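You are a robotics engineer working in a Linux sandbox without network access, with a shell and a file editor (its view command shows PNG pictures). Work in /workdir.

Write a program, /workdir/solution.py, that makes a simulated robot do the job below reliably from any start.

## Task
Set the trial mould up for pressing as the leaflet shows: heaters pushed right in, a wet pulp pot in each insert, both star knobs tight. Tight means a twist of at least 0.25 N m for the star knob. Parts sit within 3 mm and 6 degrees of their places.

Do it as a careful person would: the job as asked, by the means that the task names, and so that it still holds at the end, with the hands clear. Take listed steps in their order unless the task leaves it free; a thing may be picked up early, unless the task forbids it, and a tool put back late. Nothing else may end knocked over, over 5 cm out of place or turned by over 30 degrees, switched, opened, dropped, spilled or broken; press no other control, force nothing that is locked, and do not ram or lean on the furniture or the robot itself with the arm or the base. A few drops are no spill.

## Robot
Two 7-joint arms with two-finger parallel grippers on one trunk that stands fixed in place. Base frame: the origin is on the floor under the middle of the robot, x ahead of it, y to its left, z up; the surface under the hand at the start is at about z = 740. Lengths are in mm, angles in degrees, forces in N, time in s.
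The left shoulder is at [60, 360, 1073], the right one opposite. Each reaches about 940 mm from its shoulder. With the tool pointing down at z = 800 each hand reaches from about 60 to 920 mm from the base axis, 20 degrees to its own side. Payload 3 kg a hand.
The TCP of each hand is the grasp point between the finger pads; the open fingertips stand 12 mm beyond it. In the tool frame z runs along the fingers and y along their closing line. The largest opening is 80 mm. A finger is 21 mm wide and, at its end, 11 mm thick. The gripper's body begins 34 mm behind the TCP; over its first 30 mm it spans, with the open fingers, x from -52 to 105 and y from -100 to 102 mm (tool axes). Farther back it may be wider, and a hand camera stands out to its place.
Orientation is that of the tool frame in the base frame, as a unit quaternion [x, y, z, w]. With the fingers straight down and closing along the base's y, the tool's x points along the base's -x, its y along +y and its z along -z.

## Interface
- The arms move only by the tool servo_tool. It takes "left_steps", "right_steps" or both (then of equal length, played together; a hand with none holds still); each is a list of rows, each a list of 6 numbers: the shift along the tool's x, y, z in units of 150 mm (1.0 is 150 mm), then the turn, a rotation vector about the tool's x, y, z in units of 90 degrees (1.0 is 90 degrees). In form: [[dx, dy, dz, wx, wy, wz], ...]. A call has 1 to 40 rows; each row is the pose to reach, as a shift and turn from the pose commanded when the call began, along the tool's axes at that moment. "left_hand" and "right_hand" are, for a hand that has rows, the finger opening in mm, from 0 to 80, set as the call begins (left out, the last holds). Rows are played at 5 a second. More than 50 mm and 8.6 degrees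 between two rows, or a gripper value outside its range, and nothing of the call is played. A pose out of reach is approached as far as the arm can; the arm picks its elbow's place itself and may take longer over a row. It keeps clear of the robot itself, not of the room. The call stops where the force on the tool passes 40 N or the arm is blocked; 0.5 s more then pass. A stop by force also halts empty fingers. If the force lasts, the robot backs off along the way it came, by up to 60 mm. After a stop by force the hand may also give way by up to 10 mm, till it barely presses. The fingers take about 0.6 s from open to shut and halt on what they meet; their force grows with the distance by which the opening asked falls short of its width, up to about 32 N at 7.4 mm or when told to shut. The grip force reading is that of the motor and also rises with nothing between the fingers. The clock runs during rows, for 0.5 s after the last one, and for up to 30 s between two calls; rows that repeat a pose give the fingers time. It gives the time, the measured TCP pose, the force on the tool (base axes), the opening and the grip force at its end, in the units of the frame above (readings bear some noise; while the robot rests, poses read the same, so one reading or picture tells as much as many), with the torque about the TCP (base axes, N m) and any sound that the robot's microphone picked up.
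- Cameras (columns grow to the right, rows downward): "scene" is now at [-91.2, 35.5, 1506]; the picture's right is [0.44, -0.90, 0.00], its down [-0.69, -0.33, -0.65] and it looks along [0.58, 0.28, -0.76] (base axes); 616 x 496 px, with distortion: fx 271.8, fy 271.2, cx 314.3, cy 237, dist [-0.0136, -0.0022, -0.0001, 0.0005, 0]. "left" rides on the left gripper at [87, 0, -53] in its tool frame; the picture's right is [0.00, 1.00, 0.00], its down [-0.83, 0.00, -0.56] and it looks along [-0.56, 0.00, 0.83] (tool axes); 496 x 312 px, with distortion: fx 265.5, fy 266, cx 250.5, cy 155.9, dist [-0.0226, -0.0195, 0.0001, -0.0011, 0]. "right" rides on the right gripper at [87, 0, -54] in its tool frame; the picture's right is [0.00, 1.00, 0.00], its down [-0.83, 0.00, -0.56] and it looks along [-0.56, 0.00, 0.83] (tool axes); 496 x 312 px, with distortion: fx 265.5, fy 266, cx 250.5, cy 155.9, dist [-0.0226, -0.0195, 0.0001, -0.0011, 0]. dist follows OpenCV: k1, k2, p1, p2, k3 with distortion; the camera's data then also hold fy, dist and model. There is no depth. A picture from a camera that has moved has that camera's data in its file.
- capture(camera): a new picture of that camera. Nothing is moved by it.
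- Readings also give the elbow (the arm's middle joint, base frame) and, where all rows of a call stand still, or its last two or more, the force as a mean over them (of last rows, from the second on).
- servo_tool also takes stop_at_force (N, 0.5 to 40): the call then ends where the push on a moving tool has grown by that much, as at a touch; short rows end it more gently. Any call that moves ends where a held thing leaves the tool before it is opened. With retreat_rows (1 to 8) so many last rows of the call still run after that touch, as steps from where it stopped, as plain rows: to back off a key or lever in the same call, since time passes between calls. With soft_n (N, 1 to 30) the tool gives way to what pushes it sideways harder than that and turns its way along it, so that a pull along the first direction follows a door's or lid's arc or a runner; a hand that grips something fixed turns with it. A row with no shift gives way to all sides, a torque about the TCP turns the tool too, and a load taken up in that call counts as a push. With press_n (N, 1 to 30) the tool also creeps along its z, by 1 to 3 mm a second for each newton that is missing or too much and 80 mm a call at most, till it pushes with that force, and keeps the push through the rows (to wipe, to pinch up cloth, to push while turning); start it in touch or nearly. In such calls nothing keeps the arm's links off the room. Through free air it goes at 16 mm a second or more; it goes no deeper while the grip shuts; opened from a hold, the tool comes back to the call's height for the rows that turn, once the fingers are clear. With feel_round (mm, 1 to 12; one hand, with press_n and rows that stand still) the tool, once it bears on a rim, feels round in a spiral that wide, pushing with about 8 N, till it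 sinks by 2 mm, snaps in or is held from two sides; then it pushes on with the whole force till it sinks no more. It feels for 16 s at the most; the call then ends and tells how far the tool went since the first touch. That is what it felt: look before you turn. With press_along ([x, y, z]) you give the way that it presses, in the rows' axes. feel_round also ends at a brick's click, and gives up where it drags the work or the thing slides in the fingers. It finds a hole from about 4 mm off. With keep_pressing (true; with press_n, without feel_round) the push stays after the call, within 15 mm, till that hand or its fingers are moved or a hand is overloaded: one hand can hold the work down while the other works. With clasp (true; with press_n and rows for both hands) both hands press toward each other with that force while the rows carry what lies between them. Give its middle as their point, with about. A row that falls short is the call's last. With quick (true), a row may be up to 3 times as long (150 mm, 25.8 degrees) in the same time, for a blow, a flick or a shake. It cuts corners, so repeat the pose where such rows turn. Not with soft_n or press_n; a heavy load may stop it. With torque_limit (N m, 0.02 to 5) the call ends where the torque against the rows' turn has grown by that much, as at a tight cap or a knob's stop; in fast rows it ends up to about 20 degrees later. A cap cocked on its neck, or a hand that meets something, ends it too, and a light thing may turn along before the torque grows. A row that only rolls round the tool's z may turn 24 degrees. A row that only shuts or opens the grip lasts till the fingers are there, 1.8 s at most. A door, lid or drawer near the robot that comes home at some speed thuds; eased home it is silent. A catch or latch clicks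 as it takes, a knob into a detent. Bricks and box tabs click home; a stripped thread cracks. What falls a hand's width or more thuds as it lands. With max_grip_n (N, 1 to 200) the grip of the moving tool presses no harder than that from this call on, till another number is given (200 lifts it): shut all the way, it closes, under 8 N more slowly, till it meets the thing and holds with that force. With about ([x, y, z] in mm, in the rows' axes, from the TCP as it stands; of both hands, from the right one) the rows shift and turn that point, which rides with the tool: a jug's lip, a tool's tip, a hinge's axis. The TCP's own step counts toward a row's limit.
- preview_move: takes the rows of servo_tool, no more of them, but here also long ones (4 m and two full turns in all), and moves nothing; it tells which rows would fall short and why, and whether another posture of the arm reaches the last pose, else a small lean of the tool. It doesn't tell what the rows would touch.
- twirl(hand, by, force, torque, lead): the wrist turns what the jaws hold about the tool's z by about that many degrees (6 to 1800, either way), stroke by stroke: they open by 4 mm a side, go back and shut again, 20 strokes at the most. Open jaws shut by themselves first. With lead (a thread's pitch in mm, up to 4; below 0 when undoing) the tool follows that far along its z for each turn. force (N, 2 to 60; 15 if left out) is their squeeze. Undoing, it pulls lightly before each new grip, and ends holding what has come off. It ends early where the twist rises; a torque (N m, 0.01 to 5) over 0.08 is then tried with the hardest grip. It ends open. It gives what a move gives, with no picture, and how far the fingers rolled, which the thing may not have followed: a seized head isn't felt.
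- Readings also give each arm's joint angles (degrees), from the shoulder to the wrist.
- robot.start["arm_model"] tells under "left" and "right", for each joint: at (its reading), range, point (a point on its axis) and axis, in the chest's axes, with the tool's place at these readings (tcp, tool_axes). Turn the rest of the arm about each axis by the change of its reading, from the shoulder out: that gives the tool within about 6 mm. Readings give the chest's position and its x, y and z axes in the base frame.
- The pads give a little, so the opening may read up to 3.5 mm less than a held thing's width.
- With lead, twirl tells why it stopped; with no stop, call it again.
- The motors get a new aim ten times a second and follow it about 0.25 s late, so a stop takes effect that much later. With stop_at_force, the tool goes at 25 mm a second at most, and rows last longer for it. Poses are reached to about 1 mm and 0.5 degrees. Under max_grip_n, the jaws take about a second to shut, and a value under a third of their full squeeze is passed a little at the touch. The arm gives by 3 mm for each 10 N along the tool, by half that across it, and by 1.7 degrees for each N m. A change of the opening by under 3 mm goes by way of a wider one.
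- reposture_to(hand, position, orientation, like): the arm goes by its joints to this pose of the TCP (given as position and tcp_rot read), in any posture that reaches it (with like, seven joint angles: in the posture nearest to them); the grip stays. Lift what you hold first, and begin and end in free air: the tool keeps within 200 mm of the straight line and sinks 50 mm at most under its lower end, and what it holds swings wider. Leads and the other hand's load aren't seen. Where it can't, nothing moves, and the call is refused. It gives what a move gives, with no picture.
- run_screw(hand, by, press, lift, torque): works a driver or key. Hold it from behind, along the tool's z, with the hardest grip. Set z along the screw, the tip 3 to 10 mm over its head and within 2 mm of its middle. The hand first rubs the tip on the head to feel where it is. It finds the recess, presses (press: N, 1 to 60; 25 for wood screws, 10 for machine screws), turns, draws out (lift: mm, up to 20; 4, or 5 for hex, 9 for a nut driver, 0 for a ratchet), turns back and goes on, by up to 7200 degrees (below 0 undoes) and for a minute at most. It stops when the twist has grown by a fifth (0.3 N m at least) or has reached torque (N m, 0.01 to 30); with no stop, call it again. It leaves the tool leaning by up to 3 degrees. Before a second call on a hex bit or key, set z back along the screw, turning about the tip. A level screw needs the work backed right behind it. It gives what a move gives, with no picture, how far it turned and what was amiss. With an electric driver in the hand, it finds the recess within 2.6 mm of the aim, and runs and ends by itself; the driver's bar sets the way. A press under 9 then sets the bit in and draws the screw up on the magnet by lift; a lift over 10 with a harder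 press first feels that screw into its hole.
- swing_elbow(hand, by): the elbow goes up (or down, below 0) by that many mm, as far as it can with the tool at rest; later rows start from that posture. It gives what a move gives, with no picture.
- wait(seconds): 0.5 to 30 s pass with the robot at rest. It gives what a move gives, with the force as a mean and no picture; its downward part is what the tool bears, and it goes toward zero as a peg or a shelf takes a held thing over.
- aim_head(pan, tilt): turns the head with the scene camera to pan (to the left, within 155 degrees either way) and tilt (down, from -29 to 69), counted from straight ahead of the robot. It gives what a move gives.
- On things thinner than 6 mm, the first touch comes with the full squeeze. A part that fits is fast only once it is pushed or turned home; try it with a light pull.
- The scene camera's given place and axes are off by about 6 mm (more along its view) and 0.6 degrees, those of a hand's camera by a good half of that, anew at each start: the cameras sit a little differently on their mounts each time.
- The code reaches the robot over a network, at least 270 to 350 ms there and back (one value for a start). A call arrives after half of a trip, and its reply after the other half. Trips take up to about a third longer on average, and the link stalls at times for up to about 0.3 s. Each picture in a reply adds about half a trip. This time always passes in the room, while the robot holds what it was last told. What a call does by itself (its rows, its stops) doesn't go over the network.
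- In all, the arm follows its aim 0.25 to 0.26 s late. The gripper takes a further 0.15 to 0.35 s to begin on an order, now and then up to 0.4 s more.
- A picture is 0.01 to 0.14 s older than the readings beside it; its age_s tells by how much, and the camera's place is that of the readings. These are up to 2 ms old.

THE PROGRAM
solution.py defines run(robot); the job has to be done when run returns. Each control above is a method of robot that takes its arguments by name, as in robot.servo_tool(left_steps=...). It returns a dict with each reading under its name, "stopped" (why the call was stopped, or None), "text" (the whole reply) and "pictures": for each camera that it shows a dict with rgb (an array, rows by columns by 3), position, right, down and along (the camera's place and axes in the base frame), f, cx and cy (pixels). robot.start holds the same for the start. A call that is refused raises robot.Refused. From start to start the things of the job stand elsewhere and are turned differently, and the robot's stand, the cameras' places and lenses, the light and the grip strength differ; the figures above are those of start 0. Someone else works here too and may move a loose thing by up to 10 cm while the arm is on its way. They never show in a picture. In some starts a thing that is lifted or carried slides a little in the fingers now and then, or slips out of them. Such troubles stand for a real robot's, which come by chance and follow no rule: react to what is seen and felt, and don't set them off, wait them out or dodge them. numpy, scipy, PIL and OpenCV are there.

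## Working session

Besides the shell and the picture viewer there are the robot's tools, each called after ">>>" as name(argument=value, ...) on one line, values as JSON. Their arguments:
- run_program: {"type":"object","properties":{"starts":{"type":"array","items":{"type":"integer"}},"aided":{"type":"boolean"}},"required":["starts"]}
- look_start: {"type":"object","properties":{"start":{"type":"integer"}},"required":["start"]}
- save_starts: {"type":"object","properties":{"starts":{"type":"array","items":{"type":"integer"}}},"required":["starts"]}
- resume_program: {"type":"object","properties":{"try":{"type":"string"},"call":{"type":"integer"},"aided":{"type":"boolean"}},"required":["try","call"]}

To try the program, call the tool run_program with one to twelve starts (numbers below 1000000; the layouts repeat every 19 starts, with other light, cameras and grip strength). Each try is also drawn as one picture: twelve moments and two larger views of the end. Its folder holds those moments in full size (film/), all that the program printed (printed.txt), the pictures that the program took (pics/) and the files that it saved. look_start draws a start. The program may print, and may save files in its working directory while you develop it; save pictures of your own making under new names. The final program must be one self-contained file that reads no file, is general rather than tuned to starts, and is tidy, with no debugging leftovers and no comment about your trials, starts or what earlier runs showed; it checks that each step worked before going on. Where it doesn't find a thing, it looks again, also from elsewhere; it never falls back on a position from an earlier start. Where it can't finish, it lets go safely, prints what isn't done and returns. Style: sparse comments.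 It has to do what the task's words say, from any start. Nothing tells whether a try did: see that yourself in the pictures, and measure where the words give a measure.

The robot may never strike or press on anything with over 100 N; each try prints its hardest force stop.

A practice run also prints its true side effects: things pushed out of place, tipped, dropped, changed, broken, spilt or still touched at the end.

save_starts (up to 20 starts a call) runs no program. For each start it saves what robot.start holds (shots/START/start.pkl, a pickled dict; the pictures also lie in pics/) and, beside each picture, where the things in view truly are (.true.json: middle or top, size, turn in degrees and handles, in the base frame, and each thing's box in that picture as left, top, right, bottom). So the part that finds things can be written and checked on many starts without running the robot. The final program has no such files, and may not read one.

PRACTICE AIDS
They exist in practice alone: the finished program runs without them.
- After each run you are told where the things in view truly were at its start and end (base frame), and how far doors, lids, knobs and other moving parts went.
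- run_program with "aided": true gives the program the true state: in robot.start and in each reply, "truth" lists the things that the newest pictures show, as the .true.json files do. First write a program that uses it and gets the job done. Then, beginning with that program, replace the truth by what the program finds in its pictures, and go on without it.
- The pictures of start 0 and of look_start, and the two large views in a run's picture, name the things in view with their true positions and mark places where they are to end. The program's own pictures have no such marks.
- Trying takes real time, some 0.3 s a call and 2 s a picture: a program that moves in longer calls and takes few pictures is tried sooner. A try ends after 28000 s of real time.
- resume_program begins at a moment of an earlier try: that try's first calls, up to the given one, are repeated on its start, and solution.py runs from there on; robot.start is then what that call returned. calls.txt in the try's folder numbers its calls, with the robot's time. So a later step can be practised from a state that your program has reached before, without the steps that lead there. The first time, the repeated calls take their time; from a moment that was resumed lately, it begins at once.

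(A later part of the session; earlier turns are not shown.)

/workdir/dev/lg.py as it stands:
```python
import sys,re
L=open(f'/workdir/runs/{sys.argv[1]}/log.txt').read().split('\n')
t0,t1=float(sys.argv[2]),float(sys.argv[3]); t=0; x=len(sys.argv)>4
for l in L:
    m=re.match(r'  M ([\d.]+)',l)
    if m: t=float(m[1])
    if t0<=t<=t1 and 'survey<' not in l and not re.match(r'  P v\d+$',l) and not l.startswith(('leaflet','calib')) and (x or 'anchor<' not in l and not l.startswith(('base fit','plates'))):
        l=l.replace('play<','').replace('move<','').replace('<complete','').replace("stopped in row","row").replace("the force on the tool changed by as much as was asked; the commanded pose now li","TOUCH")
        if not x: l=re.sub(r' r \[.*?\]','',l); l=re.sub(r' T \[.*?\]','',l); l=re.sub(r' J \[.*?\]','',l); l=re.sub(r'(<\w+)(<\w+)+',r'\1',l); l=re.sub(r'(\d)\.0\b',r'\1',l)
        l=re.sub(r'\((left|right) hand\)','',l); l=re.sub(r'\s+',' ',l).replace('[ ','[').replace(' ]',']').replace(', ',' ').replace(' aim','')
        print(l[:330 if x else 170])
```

```bash
cd /workdir; for s in 34 20 24; do echo == $s; python3 dev/lg.py 031_start$s 60 200 | cut -c1-170 | sed -n '/grip<pick/,$p'; done
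```

```text
== 34
 M 68.2 l grip<pick [641.9 447.2 789.8] -105 0 25 d [1. 0.6 1.6] F [1 -0.4 4.3] w 9.4 43.2 
 P v014 plate [642 447 758] y-105 t65
set down punch plate [728. 656. 791.28 -15.06 0. 28.] [722.89 634.86 779.] 164.93974334130385 0
 M 73.9 l travel<set_down [728. 656. 809.3] -15 0 28 d [0.1 -0.7 0.6] F [-0.4 0 -3.8] w 9.4 42.8 
 M 76.7 l touch<set_down [728. 656. 785.3] -15 0 28 d [0.8 0.5 6.3] F [-0.7 0 -3.4] w 9.4 43.2 ['row 10 : the force on the tool changed by as much as was asked; the comma
 M 78.3 l set_down [724.2 641.9 791.2] -15 0 44 d [1. -0.5 0.6] F [0.4 -0.6 -0.8] w 9.4 43 
 P v015 plate [728 650 761] y-15 t47
 M 81.5 l set_fingers<set_down [724.2 641.9 791.2] -15 0 44 d [0.6 -1.8 1.2] F [-0.4 3 2.5] w 15.1 1.1 
 P v016 plate [728 652 760] y-15 t54
 M 83.7 l set_down [721.1 630.3 791.] -15 0 44 d [-0.1 1.3 2.1] F [-0.3 1.9 3.4] w 15.1 1.5 
 P v017 plate [727 646 762] y-15 t38
 M 85.8 l set_down [718. 618.8 790.7] -15 0 44 d [0.3 -0.5 -1.4] F [0 -1 1.2] w 14.5 0.6 
 P v018 plate [725 640 762] y-15 t21
 M 88 l set_down [714.9 607.2 790.5] -15 0 44 d [0.7 0.1 -0.9] F [-0.5 -0.5 -0.4] w 14.5 0 
 P v019 plate [723 632 760] y-15 t0
 M 90.5 l set_down [711.7 595.6 790.2] -15 0 44 d [-0.1 0. -0.2] F [0.6 -0.9 0.7] w 14.5 0 
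 P v020 plate [723 632 760] y-15 t0
 M 92.8 l set_fingers<set_down [711.7 595.6 790.2] -15 0 44 d [-0. -0.1 -0.3] F [-0.2 -0.1 0] w 33.3 0 
 M 94.5 l glide<set_down [705.2 571.4 828.1] -15 0 44 d [-1. -0.7 -1.6] F [0.6 0.5 -0.6] w 33.3 0 
SAY end [([723 632 760] -15 0)]

== 20
 M 70 l grip<pick [627.7 636.9 790.5] -82 -0 -25 d [1.5 1.3 0.8] F [0.8 1.2 0.8] w 9.8 32.9 
 P v014 plate [630 637 758] y-82 t66
set down punch plate [488. 704. 791.28 7.51 0. -28.] [485.95 725.66 779.] 7.514216776067634 0
 M 75 l travel<set_down [488. 704. 809.3] 8 0 -28 d [-2. 0.2 -1.4] F [0.9 0 -4] w 9.8 32.3 
 M 77.7 l touch<set_down [488. 704. 785.3] 8 0 -28 d [1.5 1.8 6.3] F [0 0 -3.8] w 9.8 33 ['row 9 : TOUCH']
 M 79.3 l set_down [486.1 718.4 791.2] 8 0 -44 d [1.8 0.5 1.6] F [0.3 -0.4 0.1] w 9.8 32.9 
 P v015 plate [488 709 761] y8 t47
 M 81.8 l set_fingers<set_down [486.1 718.4 791.2] 8 0 -44 d [1.7 0.4 1.6] F [0.1 0.1 -0.5] w 14.8 0.2 
 P v016 plate [488 708 758] y8 t65
 M 84 l set_down [484.5 730.3 791.] 8 0 -44 d [0.4 0.3 0.4] F [-0.9 -0.5 -1] w 14.8 0.1 
 P v017 plate [488 708 758] y8 t65
 M 86.2 l set_down [483. 742.2 790.7] 8 0 -44 d [0.6 -0.6 0.5] F [0.7 0.1 -0.6] w 14.8 0 
 P v018 plate [488 708 758] y8 t65
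 M 88.4 l set_down [481.4 754.1 790.5] 8 0 -44 d [0.1 -1.1 1.7] F [-0.6 0.7 0.4] w 14.8 0 
 M 91 l set_down [479.8 766. 790.2] 8 0 -44 d [0.1 -1.1 0.5] F [0.3 0 0.3] w 14.8 0.1 
 M 93.3 l set_fingers<set_down [479.8 766. 790.2] 8 0 -44 d [0.4 -1.3 0.9] F [0.4 -0.5 -0.3] w 33.8 0 
 M 94.9 l glide<set_down [476.5 790.8 828.1] 8 0 -44 d [1.5 0.1 0.9] F [-0.1 -0.2 -1] w 33.8 0 
SAY end [([488 708 758] 8 65)]

== 24
 M 71.1 l grip<pick [710.9 522.4 790.8] -100 0 21 d [1. 0.3 1.3] F [-0.5 -0.5 3] w 9.6 25 
 P v014 plate [709 523 759] y80 t68
set down punch plate [520. 704. 791.28 -99.79 0. 28.] [498.52 707.35 779.] 80.2100733344626 0
 M 77.2 l travel<set_down [520. 704. 809.3] -100 0 28 d [-0.2 1.1 0.3] F [0.8 -0.7 -3.8] w 9.6 24.5 
 M 79.6 l touch<set_down [520. 704. 785.3] -100 0 28 d [1. 0.7 8.4] F [0.3 -0.8 -3.2] w 9.6 24.9 ['row 8 : TOUCH']
 M 81.3 l set_down [505.6 706.5 793.3] -100 0 44 d [1.4 -2.4 1.8] F [0.6 0.5 -5.1] w 9.6 25.1 
 P v015 plate [517 705 760] y80 t48
 M 83.7 l set_fingers<set_down [505.6 706.5 793.3] -100 0 44 d [-0.4 0.3 0.8] F [-0.1 -0.7 -0.4] w 14.7 0 
 P v016 plate [518 705 758] y80 t65
 M 86.2 l set_down [493.8 708.5 793.1] -100 0 44 d [0.8 -0.3 0.4] F [0.3 -0.1 0.2] w 14.7 0 
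 P v017 plate [518 705 758] y80 t65
 M 88.5 l set_down [482. 710.6 792.8] -100 0 44 d [0.4 -1.1 0.3] F [0.1 0.5 0.5] w 14.7 0 
 P v018 plate [518 705 758] y80 t65
 M 90.8 l set_down [470.2 712.6 792.6] -100 0 44 d [-0.4 -0.3 0.9] F [-0.4 0.1 -0.4] w 14.7 0 
 M 93.5 l set_down [458.3 714.6 792.3] -100 0 44 d [0.7 -1.1 -0.] F [0.2 0.6 0.4] w 14.7 0.1 
 M 96 l set_fingers<set_down [458.3 714.6 792.3] -100 0 44 d [0.8 -1. -0.] F [0.2 0.8 1] w 33.8 0.1 
 M 97.7 l glide<set_down [433.7 718.9 830.2] -100 0 44 d [-0.2 -1.2 -0.2] F [0.1 0 -0.6] w 33.8 0.1 
SAY end []
```

```bash
cd /workdir && wc -l src/*.py dev/dbg.py && cat src/a_core.py
```

```text
   87 src/a_core.py
  216 src/b_view.py
   56 src/c_calib.py
  409 src/d_find.py
  214 src/e_bench.py
  244 src/f_arm.py
  515 src/g_job.py
   24 dev/dbg.py
 1765 total
"""Sets the trial mould up for pressing, in the leaflet's order: heaters, sensor,
inserts, pots, stop sleeves, punch plate, star knobs. Millimetres and degrees."""
from dataclasses import dataclass, replace
from itertools import product

import cv2
import numpy as np
from scipy import ndimage
from scipy.optimize import least_squares
from scipy.spatial.transform import Rotation

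TABLE = 740.0
EX, EY, EZ = np.eye(3)


def vec(*values):
    return np.array(values, float)


def at_height(point, z):
    return vec(point[0], point[1], z)


def norm(v):
    return float(np.linalg.norm(v))


def wrap(angle, period=360.0):
    return (angle + period / 2) % period - period / 2


def turn(rotvec):
    return Rotation.from_rotvec(rotvec, degrees=True).as_matrix()


def rotvec(matrix):
    return Rotation.from_matrix(matrix).as_rotvec(degrees=True)


def heading(yaw):
    return vec(np.cos(np.radians(yaw)), np.sin(np.radians(yaw)), 0)


def bearing(v):
    return float(np.degrees(np.arctan2(v[1], v[0])))


def tool_axes(yaw, lean=0.0, roll=0.0):
    """Fingers down with the camera looking toward `yaw`; a lean tips them that way, a roll to its left."""
    return Rotation.from_euler("ZXY", (yaw, roll, -lean), degrees=True).as_matrix() * (-1, 1, -1)


def tool_angles(axes):
    yaw, roll, pitch = Rotation.from_matrix(axes * (-1, 1, -1)).as_euler("ZXY", degrees=True)
    return vec(yaw, -pitch, roll)


def shifted(pose, shift):
    """A pose is x, y, z, yaw, lean and roll."""
    return np.r_[pose[:3] + shift, pose[3:]]


def circle(centre, radius, n, u=EX, v=EY):
    """Points on a circle, and their tangents."""
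    a = np.arange(n)[:, None] * 2 * np.pi / n
    return centre + radius * (np.cos(a) * u + np.sin(a) * v), np.cos(a) * v - np.sin(a) * u


def segment(a, b, n):
    a, b = vec(*a), vec(*b)
    return a + (np.arange(n)[:, None] + 0.5) / n * (b - a), np.tile((b - a) / norm(b - a), (n, 1))


def join(curves):
    return np.vstack([c[0] for c in curves]), np.vstack([c[1] for c in curves])


def corners(low, high):
    return np.array([(x, y, z) for x in (low[0], high[0]) for y in (low[1], high[1])
                     for z in (low[2], high[2])], float)


def drum(foot, radius, height):
    ring = circle(foot, radius, 16)[0]
    return np.vstack([ring, ring + height * EZ])
```

```bash
cd /workdir && ls src && cat src/g_job.py
```

```text
a_core.py
b_view.py
c_calib.py
d_find.py
e_bench.py
f_arm.py
g_job.py
# ---------------------------------------------------------------- handling

# The right camera's x, y, z, the lean and the opening; the left one goes 600 mm beside it.
SURVEY = ((350, -250, 1070, -34, 80), (470, -250, 1070, -24, 20), (580, -250, 1100, -14, 80),
          (580, 50, 1100, -14, 20), (470, 50, 1070, -24, 80), (350, 50, 1070, -34, 20))
SURVEY_SHIFTS = vec(0, 0, 0), vec(-20, 90, 0), vec(-10, -90, 0)
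PARKED = {"left": vec(392, 650, 980, 0, 0, 0), "right": vec(400, -500, 980, 0, 0, 0)}
PAD = np.array([((-9, 0, PAD_BACK), (9, 0, PAD_TIP))])
DETOUR = 60.0


def edge_grasps(plate):
    """Ways to pinch the upper edge of a tipped plate, which turns it parallel to the pads."""
    for sign, skew in product((1, -1), (0, 25)):
        axes = plate.axes @ tool_axes(90 - 90 * sign, 0, sign * (skew - 90))
        pose = np.r_[plate.place + plate.axes @ vec(0, 24, -5) - (5.5 - skew / 7) * axes[:, 2], tool_angles(axes)]
        yield skew, Grasp(plate, pose, 0, -90 * sign)


def grasps(part):
    """Ways to take a part, each with a cost of its own."""
    kind = part.kind
    if kind is PLATE and part.tipped:
        yield from edge_grasps(part)
        return
    if kind is PLATE:
        ways = product((0, 180), (0,), (0, -18, 18), (0, -15, 15, -30, 30))
    elif kind is HEATER:
        ways = product((0, 180), (0, 12, 24), (0, -12, 12, -22, 22), (0,))
    elif part.tipped:
        ways = [(90 - 90 * sign, lean + sign * part.pitch, 0, kind.height - 6) for sign in (1, -1) for lean in (-50, 0, 24)]
    else:
        ways = product(range(0, 360, 10), (0, 12, 24), (0,), (kind.grip,))
    for twist, level, roll, along in ways:
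        axes, target = part.axes @ tool_axes(twist, level, roll), part.place + along * part.axis
        if kind is PLATE:
            target += (kind.grip + abs(roll) / 4) * part.axes[:, 2]
        pose = np.r_[target - kind.grip * axes[:, 2] * (kind is HEATER), tool_angles(axes)]
        pose[2] += max(0, TABLE + 1.5 - lowest(pose, hand_boxes(kind.opening)))
        if lowest(pose, PAD) < target[2] - 2:
            grasp = Grasp(part, pose, level, roll * (kind is PLATE))
            cost = DETOUR * (grasp.upright_lean is None and abs(level) > 45) if part.tipped else level
            yield cost + (abs(along) if kind is PLATE else 1.5 * abs(roll)), grasp


class Handler:
    """Looks over the bench, and takes parts up and puts them down."""

    def __init__(self, robot):
        self.robot, self.bench = robot, Bench()
        self.arms = Arm(robot, "left"), Arm(robot, "right")
        self.calibrated, self.surveys, self.failed_grasps = False, 0, []

    @property
    def base(self):
        return self.bench.base

    def travel(self, arm, pose, opening=None):
        """Up, across over everything, and down to a pose."""
        arm.anchor()
        pose = arm.unwound(pose)
        boxes = hand_boxes(max(arm.width, opening or 0), arm.load and arm.load.solid, shut=True)
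        route = self.bench.route(arm.pose, pose, boxes, 18 if arm.load else 26)
        arm.move(arm.line(route[0], 25) + list(route[1:]) + arm.line(pose, 28, start=route[-1]), opening)

    def park(self, arm):
        if norm(arm.pose - PARKED[arm.name]) > 20:
            self.travel(arm, PARKED[arm.name])

    def engage(self, arm):
        for other in self.arms:
            if other is not arm:
                self.park(other)
        return arm

    def handier_arm(self, point):
        return self.engage(min(self.arms, key=lambda arm: abs(arm.spare_reach(point) - 300)))

    def survey(self):
        """Takes in the whole table, each time from other places."""
        for arm in self.arms:
            arm.anchor()
            if self.base:
                self.park(arm)
        views, shift = {arm: [] for arm in self.arms}, SURVEY_SHIFTS[self.surveys % len(SURVEY_SHIFTS)]
        self.surveys += 1
        for x, y, z, lean, opening in SURVEY:
            right = np.r_[vec(x, y, z) + shift - tool_axes(0, lean) @ NOMINAL_MOUNT[0], 0, lean, 0]
            goals = shifted(right, 600 * EY), right
            paths = [arm.line(goal) for arm, goal in zip(self.arms, goals)]
            count = max(4, *map(len, paths)) + 2
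            rows = {f"{arm.name}_steps": arm.rows((path + path[-1:] * count)[:count]) for arm, path in zip(self.arms, paths)}
            reply = self.robot.servo_tool(left_hand=opening, right_hand=opening, **rows)
            for arm, goal in zip(self.arms, goals):
                arm.took(reply, goal)
                views[arm].append(arm.look())
        if not self.calibrated:
            self.calibrate(views)
        views = sum(views.values(), [])
        if not self.bench.locate_base(views):
            raise Setback("the mould's base isn't seen")
        self.bench.rebuild(views)
        DBG.bench(self.bench)  #DBG

    def calibrate(self, views):
        mounts = {arm: calibrate(views[arm]) for arm in self.arms}
        if not all(mounts.values()):
            raise Setback("the fingers aren't seen clearly")
        for arm, mount in mounts.items():
            for view in views[arm]:
                view.place(mount)
            arm.mount, arm.tint = mount, table_tint(views[arm])
            for view in views[arm]:
                view.set_tint(arm.tint)
        self.calibrated = True

    def work_yaw(self, arm, kind):
        return self.base.yaw - 90 * arm.side * (kind is not HEATER)

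    def seating(self, arm, grasp):
        """The tool's pose with the part in its next seat, or None if this hold allows none."""
        kind = grasp.part.kind
        place, yaw = self.base.point(*self.base.next_seat(kind)), self.work_yaw(arm, kind)
        if grasp.level == grasp.bank == 0 and not (kind is HEATER and abs(wrap(grasp.part.yaw - grasp.pose[3])) > 90):
            pose = arm.unwound(grasp.placing(place, yaw, 0, 0))
            return pose if arm.strain(pose) < 8 else None
        if kind is not SENSOR or abs(grasp.level) > 70:
            return None
        cloud, boxes = self.bench.cloud(grasp.part), hand_boxes(kind.opening)
        poses = [arm.unwound(grasp.placing(place, yaw + twist, grasp.level, 0)) for twist in range(0, 360, 15)]
        rooms = [(min(clearance(cloud, shifted(pose, 10 * EZ), boxes), 14) - arm.strain(pose), pose)
                 for pose in poses if arm.strain(pose) < 4]
        room, pose = max(rooms, key=lambda option: option[0], default=(0, None))
        return pose if room > 9 else None

    def best_grasp(self, parts, settled=False):
        """Cost, arm and grasp of the best way to take one of the parts; a settled hand would rather stay."""
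        options = []
        for part in parts:
            kind = part.kind
            cloud = self.bench.cloud(part, clutter=kind in ROUND)
            for cost, grasp in grasps(part):
                room = clearance(cloud, grasp.pose, hand_boxes(grasp.opening))
                cost += 30 * max(0, 7 - room) + 3 * max(0, 14 - room) + 40 * sum(map(grasp.resembles, self.failed_grasps))
                for arm in self.arms:
                    held = replace(grasp, pose=arm.unwound(grasp.pose))
                    change = held.approach - arm.pose
                    effort = (max(arm.strain(held.pose), arm.strain(held.approach)) + norm(change[:3]) / 150
                              + abs(held.pose[3] - self.work_yaw(arm, kind)) / 30 + settled * min(norm(change), 25))
                    if effort < np.inf:
                        options.append((cost + effort, arm, held))
        options.sort(key=lambda option: option[0])
        for cost, arm, grasp in options:
            if cost > options[0][0] + DETOUR:
                break
            if self.seating(arm, grasp) is not None:
                return cost, arm, grasp
        return (options[0][0] + DETOUR, *options[0][1:]) if options else (np.inf, None, None)

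    def sight(self, arm, part):
        """The part as a look from close by shows it, or one from higher up."""
        close = arm.pose
        for lift in (0, 110):
            arm.rise(close[2] + lift)
            view = arm.look()
            shown = self.bench.update(view, part)
            if shown:
                break
        else:
            raise Setback(f"the {part.kind.name} isn't where it was")
        seen = min(shown, key=lambda other: norm(other.middle - part.middle))
        if part.kind in ROUND and not seen.tipped:
            seen.place = refine_round([view], seen).place
        if lift and norm(seen.middle - part.middle) < 8:
            arm.glide(close)
        DBG.log("sight", part.kind.name, seen.place, seen.place - part.place, round(seen.score, 2), np.array([seen.yaw, seen.pitch, seen.roll]))  #DBG
        seen.pitch, seen.roll = (angle * (abs(angle) > 1.5) for angle in (seen.pitch, seen.roll))
        return seen

    def pick(self, parts):
        """Takes up one of the parts; returns the arm that holds it."""
        settled = False
        for _ in range(12):
            cost, arm, grasp = self.best_grasp(parts, settled)
            if not grasp:
                raise Setback(f"the {parts[0].kind.name} is out of reach")
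            DBG.log("grasp", arm.name, grasp.part.kind.name, grasp.pose, grasp.level, round(cost))  #DBG
            change = grasp.approach - arm.pose
            if not settled or norm(change[:3]) > 12 or norm(change[3:]) > 8:
                self.travel(self.engage(arm), grasp.approach, grasp.opening)
                parts, settled = [self.sight(arm, grasp.part)], True
                continue
            arm.move(arm.line(grasp.approach + 0.2 * (grasp.pose - grasp.approach), 10), grasp.opening)
            arm.touch(grasp.pose, 6)
            if norm(arm.position - grasp.pose[:3]) < 6.5 and arm.grip(grasp):
                self.bench.take(grasp.part)
                arm.look()  #DBG
                return arm
            DBG.setback("grasp failed")  #DBG
            self.failed_grasps.append(grasp.pose)
            arm.glide(grasp.approach)
            settled = False
        raise Setback(f"the {parts[0].kind.name} can't be taken up")

    def resting_place(self, arm):
        """A pose for putting the held part on free table, from where it is best taken up again; and the part there."""
        grasp, options = arm.load, []
        tilt = grasp.pose[4] if grasp.upright_lean is None else grasp.upright_lean, np.clip(grasp.bank, -28, 28)
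        cloud, boxes = self.bench.cloud(), hand_boxes(grasp.opening, grasp.solid)
        near = at_height(0.7 * self.base.centre + 0.3 * arm.position, TABLE)
        for spot, twist in product(self.bench.free_spots(grasp.part.kind.radius, near)[::5], (0, 45, -45, 90, -90, 135, -135, 180)):
            part = grasp.carried(np.r_[spot, arm.pose[3] + twist, tilt]).on_table()
            pose = arm.unwound(grasp.placing(part.place, arm.pose[3] + twist, *tilt))
            if arm.strain(pose) > 3 or not self.bench.is_free(part.top()):
                continue
            tilting, over, part = grasp.roll_over(pose) if grasp.by_edge else ([], pose, part)
            if all(arm.strain(p) < 3 and clearance(cloud, p, boxes) > 12 for p in (pose, *tilting[-1:], over)):
                part = part if part.tipped else replace(part, pitch=0.0, roll=0.0).on_table()
                options.append((self.best_grasp([part])[0], len(options), pose, part))
                if options[-1][0] < 20 + DETOUR * part.tipped * (part.kind is not SENSOR) or len(options) == 60:
                    break
        if not options:
            raise Setback("there is no free room on the table")
        return min(options)[2:]

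    def set_down(self, arm):
        pose, part = self.resting_place(arm)
        DBG.log("set down", part.kind.name, pose, part.place, part.yaw, part.pitch)  #DBG
        self.travel(arm, shifted(pose, 18 * EZ))
        arm.touch(shifted(pose, -6 * EZ), 3, slow=12)
        if arm.load.by_edge:
            tilting, over, _ = arm.load.roll_over(shifted(arm.pose, -1.5 * EZ))
            arm.move(tilting)
            arm.look()  #DBG
            arm.load = None
            arm.set_fingers(15)  #DBG
            arm.look()  #DBG
            for k in (4, 3, 2): arm.move(arm.line(arm.pose + (over - arm.pose) / k, 4, False)); arm.look()  #DBG
            arm.move([arm.pose] * 2 + arm.line(over, 4, False), 15)
            arm.look()  #DBG
            arm.set_fingers(34)
        else:
            arm.release()
        self.bench.parts.append(part)
        arm.glide(arm.position - 36 * arm.axes[:, 2] + 12 * EZ)
        return part

    def fetch(self, parts):
        """Takes up a part in a hold that allows seating it, by way of the table if need be."""
        for _ in range(4):
            arm = self.pick(parts)
            if self.seating(arm, arm.load) is not None:
                return arm
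            parts = [self.set_down(arm)]
        raise Setback(f"the {parts[0].kind.name} can't be brought to its seat")


# ---------------------------------------------------------------- the job

LANE_START = -142.0
LEAD_IN = {SENSOR: 20, INSERT: 21, POT: 35, SLEEVE: 64, PLATE: 36, KNOB: 18}
TOLERANCE = 3.0
VIEWPOINTS = (0, 0), (25, 25), (-15, -30)
# Yaw and lean with which a heater's tip tries its bore; it may sit askew in the fingers.
POKES = sorted(((1.5 * i, 1.6 * (k + i % 2 / 2)) for i in range(-2, 3) for k in range(-5, 6)),
               key=lambda poke: np.hypot(1.9 * poke[0], poke[1] - 0.2))[:22]


class Job(Handler):
    def view_base(self, arm, kind, y, shift=(0, 0)):
        x, y, z = (-75, y / 2, 895) if kind is HEATER else (0, y + 35 * arm.side, 915)
        yaw = self.work_yaw(arm, kind)
        self.travel(arm, np.r_[self.base.point(x, y, z) + turn(yaw * EZ) @ vec(*shift, 0), yaw, 0, 0], 80)
        return arm.look()

    def inspect(self, arm, kind, seat):
        """Looks at the base afresh, if need be from several places, and tells how far a part is from its seat."""
        found, off = False, np.inf
        self.base.fitted.append((kind, seat))
        try:
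            for shift in VIEWPOINTS:
                view = self.view_base(arm, kind, seat[1], shift)
                found |= self.bench.locate_base([view])
                off = min(off, misplacement(view, self.base.parts()[-1]))
                if found and off < TOLERANCE:
                    break
        finally:
            self.base.fitted.pop()
        if not found:
            raise Setback("the mould's base isn't seen")
        return off

    def present(self, kind, parts=None):
        """Fetches a part and looks at the base from over its seat; returns the arm and its pose with the part home."""
        parts = parts or self.bench.loose(kind)
        if not parts:
            raise Setback(f"no {kind.name} is seen")
        arm = self.fetch(parts)
        self.travel(arm, np.r_[at_height(self.seating(arm, arm.load), 900), self.work_yaw(arm, kind), 0, 0])
        if kind is not PLATE:
            view = arm.look()
            view.paint(view.clear, arm.load.carried(arm.pose).solid(3))
            self.base.refit([view])
        home = self.seating(arm, arm.load)
        if home is None:
            raise Setback(f"the {kind.name} can't be brought to its seat")
        if kind is not HEATER:
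            if arm.load.level:
                self.travel(arm, shifted(home, 70 * EZ))
            arm.glide(shifted(home, LEAD_IN[kind] * EZ))
        return arm, home

    def clear_lane(self, y):
        """Moves parts out of the way to a bore, all but one heater, which it returns."""
        boxes = hand_boxes(HEATER.opening, corners((-82, -9, -6), (13, 9, 13)))
        lane = [np.r_[self.base.point(x, y, 767), self.base.yaw, 0, 0] for x in np.linspace(LANE_START, -110, 4)]
        for _ in range(6):
            blocking = [part for part in self.bench.parts if min(clearance(part.top(), pose, boxes) for pose in lane) < 10]
            others = [part for part in blocking if part.kind is not HEATER]
            if not others and len(blocking) < 2:
                return blocking
            self.set_down(self.pick((others or blocking)[:1]))
        raise Setback("the way to the heater bores isn't clear")

    def sweep_lane(self, y):
        """Eases a holder that juts into the way to a bore aside, with the shut fingertips."""
        x, across, _ = (self.base.local(self.bench.clutter) - y * EY).T
        jutting = across[(x > LANE_START - 14) & (x < -88) & (abs(across) < 25)]
        DBG.log("jutting", len(jutting))  #DBG
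        if len(jutting) < 6:
            return False
        side = np.sign(jutting.mean())
        edge = max((side * jutting).min(), -6)
        arm = self.handier_arm(self.base.point(LANE_START, y, TABLE))
        for x in np.linspace(-100, LANE_START, 3):
            start, end = (self.base.point(x, y + side * offset, TABLE + 15) for offset in (edge - 24, 18))
            self.travel(arm, np.r_[start + 30 * EZ, self.base.yaw, 0, 0], 0)
            if not arm.touch(start, 4):
                arm.touch(end, 12)
                arm.glide(start)
        self.survey()
        return True

    def fit_heater(self, seat):
        x, y, z = seat
        in_lane = self.clear_lane(y)
        if self.sweep_lane(y):
            in_lane = self.clear_lane(y)
        arm, home = self.present(HEATER, in_lane)

        def at(head, yaw=0.0, lean=0.0):
            return arm.load.placing(self.base.point(head, y, z), home[3] + yaw, lean, 0)

        def depth():
            return self.base.local(arm.load.carried(arm.pose).place)[0]

        self.travel(arm, shifted(at(LANE_START), 35 * EZ))
        if arm.touch(at(LANE_START), 5):
            raise Setback("the heater met something before the base")
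        for poke in POKES:
            arm.glide(at(LANE_START + 3, *poke), 5)
            if not arm.touch(at(-120, *poke), 5, slow=16) or depth() > -126:
                break
            arm.glide(arm.position - 6 * heading(self.base.yaw), 6)
        else:
            raise Setback("the heater doesn't find its bore")
        DBG.log("poke", POKES.index(poke), poke)  #DBG
        arm.touch(at(-76, *poke), 14)
        if depth() < -100:
            arm.touch(at(LANE_START, *poke), 20)
            raise Setback("the heater sticks in its bore")
        behind = self.behind_heater(seat, x - depth())
        arm.release()
        arm.glide(behind, 15)
        arm.set_fingers(0)
        self.push_heater(arm, seat)
        return arm

    def behind_heater(self, seat, out):
        return np.r_[self.base.point(*seat + vec(-32 - out, 0, 9)), self.base.yaw, 0, 0]

    def push_heater(self, arm, seat, out=None):
        """Pushes a heater home with the shut fingertips, going behind it first if told how far it is out."""
        if out is not None:
            self.travel(arm, shifted(self.behind_heater(seat, out), 35 * EZ), 0)
            if arm.touch(self.behind_heater(seat, out), 5):
                raise Setback("the fingers met something behind the heater")
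        arm.touch(self.behind_heater(seat, -17), 18, slow=14)
        arm.glide(arm.position - 14 * heading(self.base.yaw), 10)
        arm.rise(815)

    def fit_upright(self, kind):
        arm, home = self.present(kind)
        if kind is POT:
            if not arm.touch(shifted(home, -2 * EZ), 3, slow=18) or arm.pose[2] > home[2] + 14:
                raise Setback("the pot doesn't go into its insert")
        else:
            force = 12 if kind is PLATE else 8
            arm.touch(shifted(home, -7 * EZ), force, slow=11)
            for search in ({}, {"feel_round": 5}, {"feel_round": 8}):
                if arm.pose[2] > home[2] + 3.5:
                    arm.play([arm.pose] * 4, press_n=10, press_along=(-EZ @ arm.axes).tolist(), **search)
                    arm.touch(at_height(arm.pose, min(home[2], arm.pose[2]) - 7), force, slow=11)
            if arm.pose[2] > home[2] + 4.5:
                raise Setback(f"the {kind.name} doesn't go home")
        arm.release()
        arm.rise(890)
        return arm

    def fit_knob(self):
        arm, home = self.present(KNOB)
        if not arm.touch(home, 4, slow=16):
            raise Setback("the star knob doesn't meet its post")
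        arm.load = None
        self.tighten(arm)
        return arm

    def tighten(self, arm, seat=None):
        """Screws down the knob that is in the fingers, or the one that is on a given post."""
        if seat is not None:
            home = np.r_[self.base.point(*seat) + KNOB.grip * EZ, self.work_yaw(arm, KNOB), 0, 0]
            self.travel(arm, shifted(home, 40 * EZ), KNOB.opening)
            arm.touch(shifted(home, 3 * EZ), 4)
        tight = False
        for _ in range(7):
            reply = self.robot.twirl(hand=arm.name, by=900, force=15, torque=0.4, lead=1.25)
            arm.took(reply, arm.pose)
            arm.adopt_reading()
            tight = "rose to the torque" in (reply["stopped"] or "")
            if tight or arm.width < KNOB.radius:
                break
        arm.rise(900)
        if not tight:
            raise Setback("the star knob doesn't get tight")

    def mend(self, kind, seat):
        """Finishes a part that is already on its way into its seat; returns the arm used, or None."""
        arm = self.handier_arm(self.base.point(*seat))
        off = self.inspect(arm, kind, seat)
        if kind is KNOB and off < 10:
            self.tighten(arm, seat)
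        elif kind is HEATER and off < np.inf:
            self.push_heater(arm, seat, off)
        elif off > TOLERANCE:
            return None
        return arm

    def free_hands(self):
        for arm in self.arms:
            if self.base and arm.pose[2] < 890:
                arm.rise(arm.pose[2] + 50)
            if arm.load:
                self.set_down(arm)

    def advance(self, kind, again):
        """Fits the next part of a kind and sees that it sits right."""
        if again or not self.base:
            self.free_hands()
            self.survey()
        if kind is HEATER and not again:
            self.base.put_off_lanes_near([heater.place for heater in self.bench.loose(HEATER)])
        seat = self.base.next_seat(kind)
        DBG.log("STEP", len(self.base.fitted), kind.name, seat)  #DBG
        arm = self.mend(kind, seat) if again else None
        if not arm:
            arm = self.fit_heater(seat) if kind is HEATER else self.fit_knob() if kind is KNOB else self.fit_upright(kind)
        if self.inspect(arm, kind, seat) > TOLERANCE:
            raise Setback(f"the {kind.name} isn't seen in its seat")
        self.base.fitted.append((kind, seat))

    def review(self, again):
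        """Sees that the heaters and the sensor are still home."""
        if again:
            self.free_hands()
        arm = self.handier_arm(self.base.point(0, 0, BASE_TOP))
        view = self.view_base(arm, HEATER, (0, -60, 60)[again % 3])
        self.base.refit([view])
        for (kind, seat), part in zip(self.base.fitted, self.base.parts()):
            off = misplacement(view, part) if kind in (HEATER, SENSOR) else 0
            if off > TOLERANCE:
                if kind is HEATER and off < np.inf:
                    self.push_heater(arm, seat, off)
                raise Setback(f"a {kind.name} isn't seen in its seat any more")

    def leave(self, again):
        if again < 3:
            self.free_hands()
        for arm in self.arms if self.base else ():
            self.park(arm)

    def persist(self, step, *arguments):
        """Tries a step several times; returns what still went wrong, or None."""
        for again in range(6):
            try:
                return step(*arguments, again)
            except (Setback, self.robot.Refused) as setback:
                trouble = setback
                DBG.setback(setback)  #DBG
        return trouble


def run(robot):
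    job = Job(robot)
    steps = [kind for kind in SEATS for _ in range(kind.count)]
    for done, kind in enumerate(steps):
        trouble = job.persist(job.advance, kind)
        if trouble:
            print(f"Stopped, as {trouble}. Not fitted: {', '.join(kind.name for kind in steps[done:])}.")
            break
    else:
        trouble = job.persist(job.review)
        print(f"Not sure of the result: {trouble}." if trouble else "The mould is set up for pressing.")
    trouble = job.persist(job.leave)
    if trouble:
        print(f"The hands aren't parked: {trouble}.")
```

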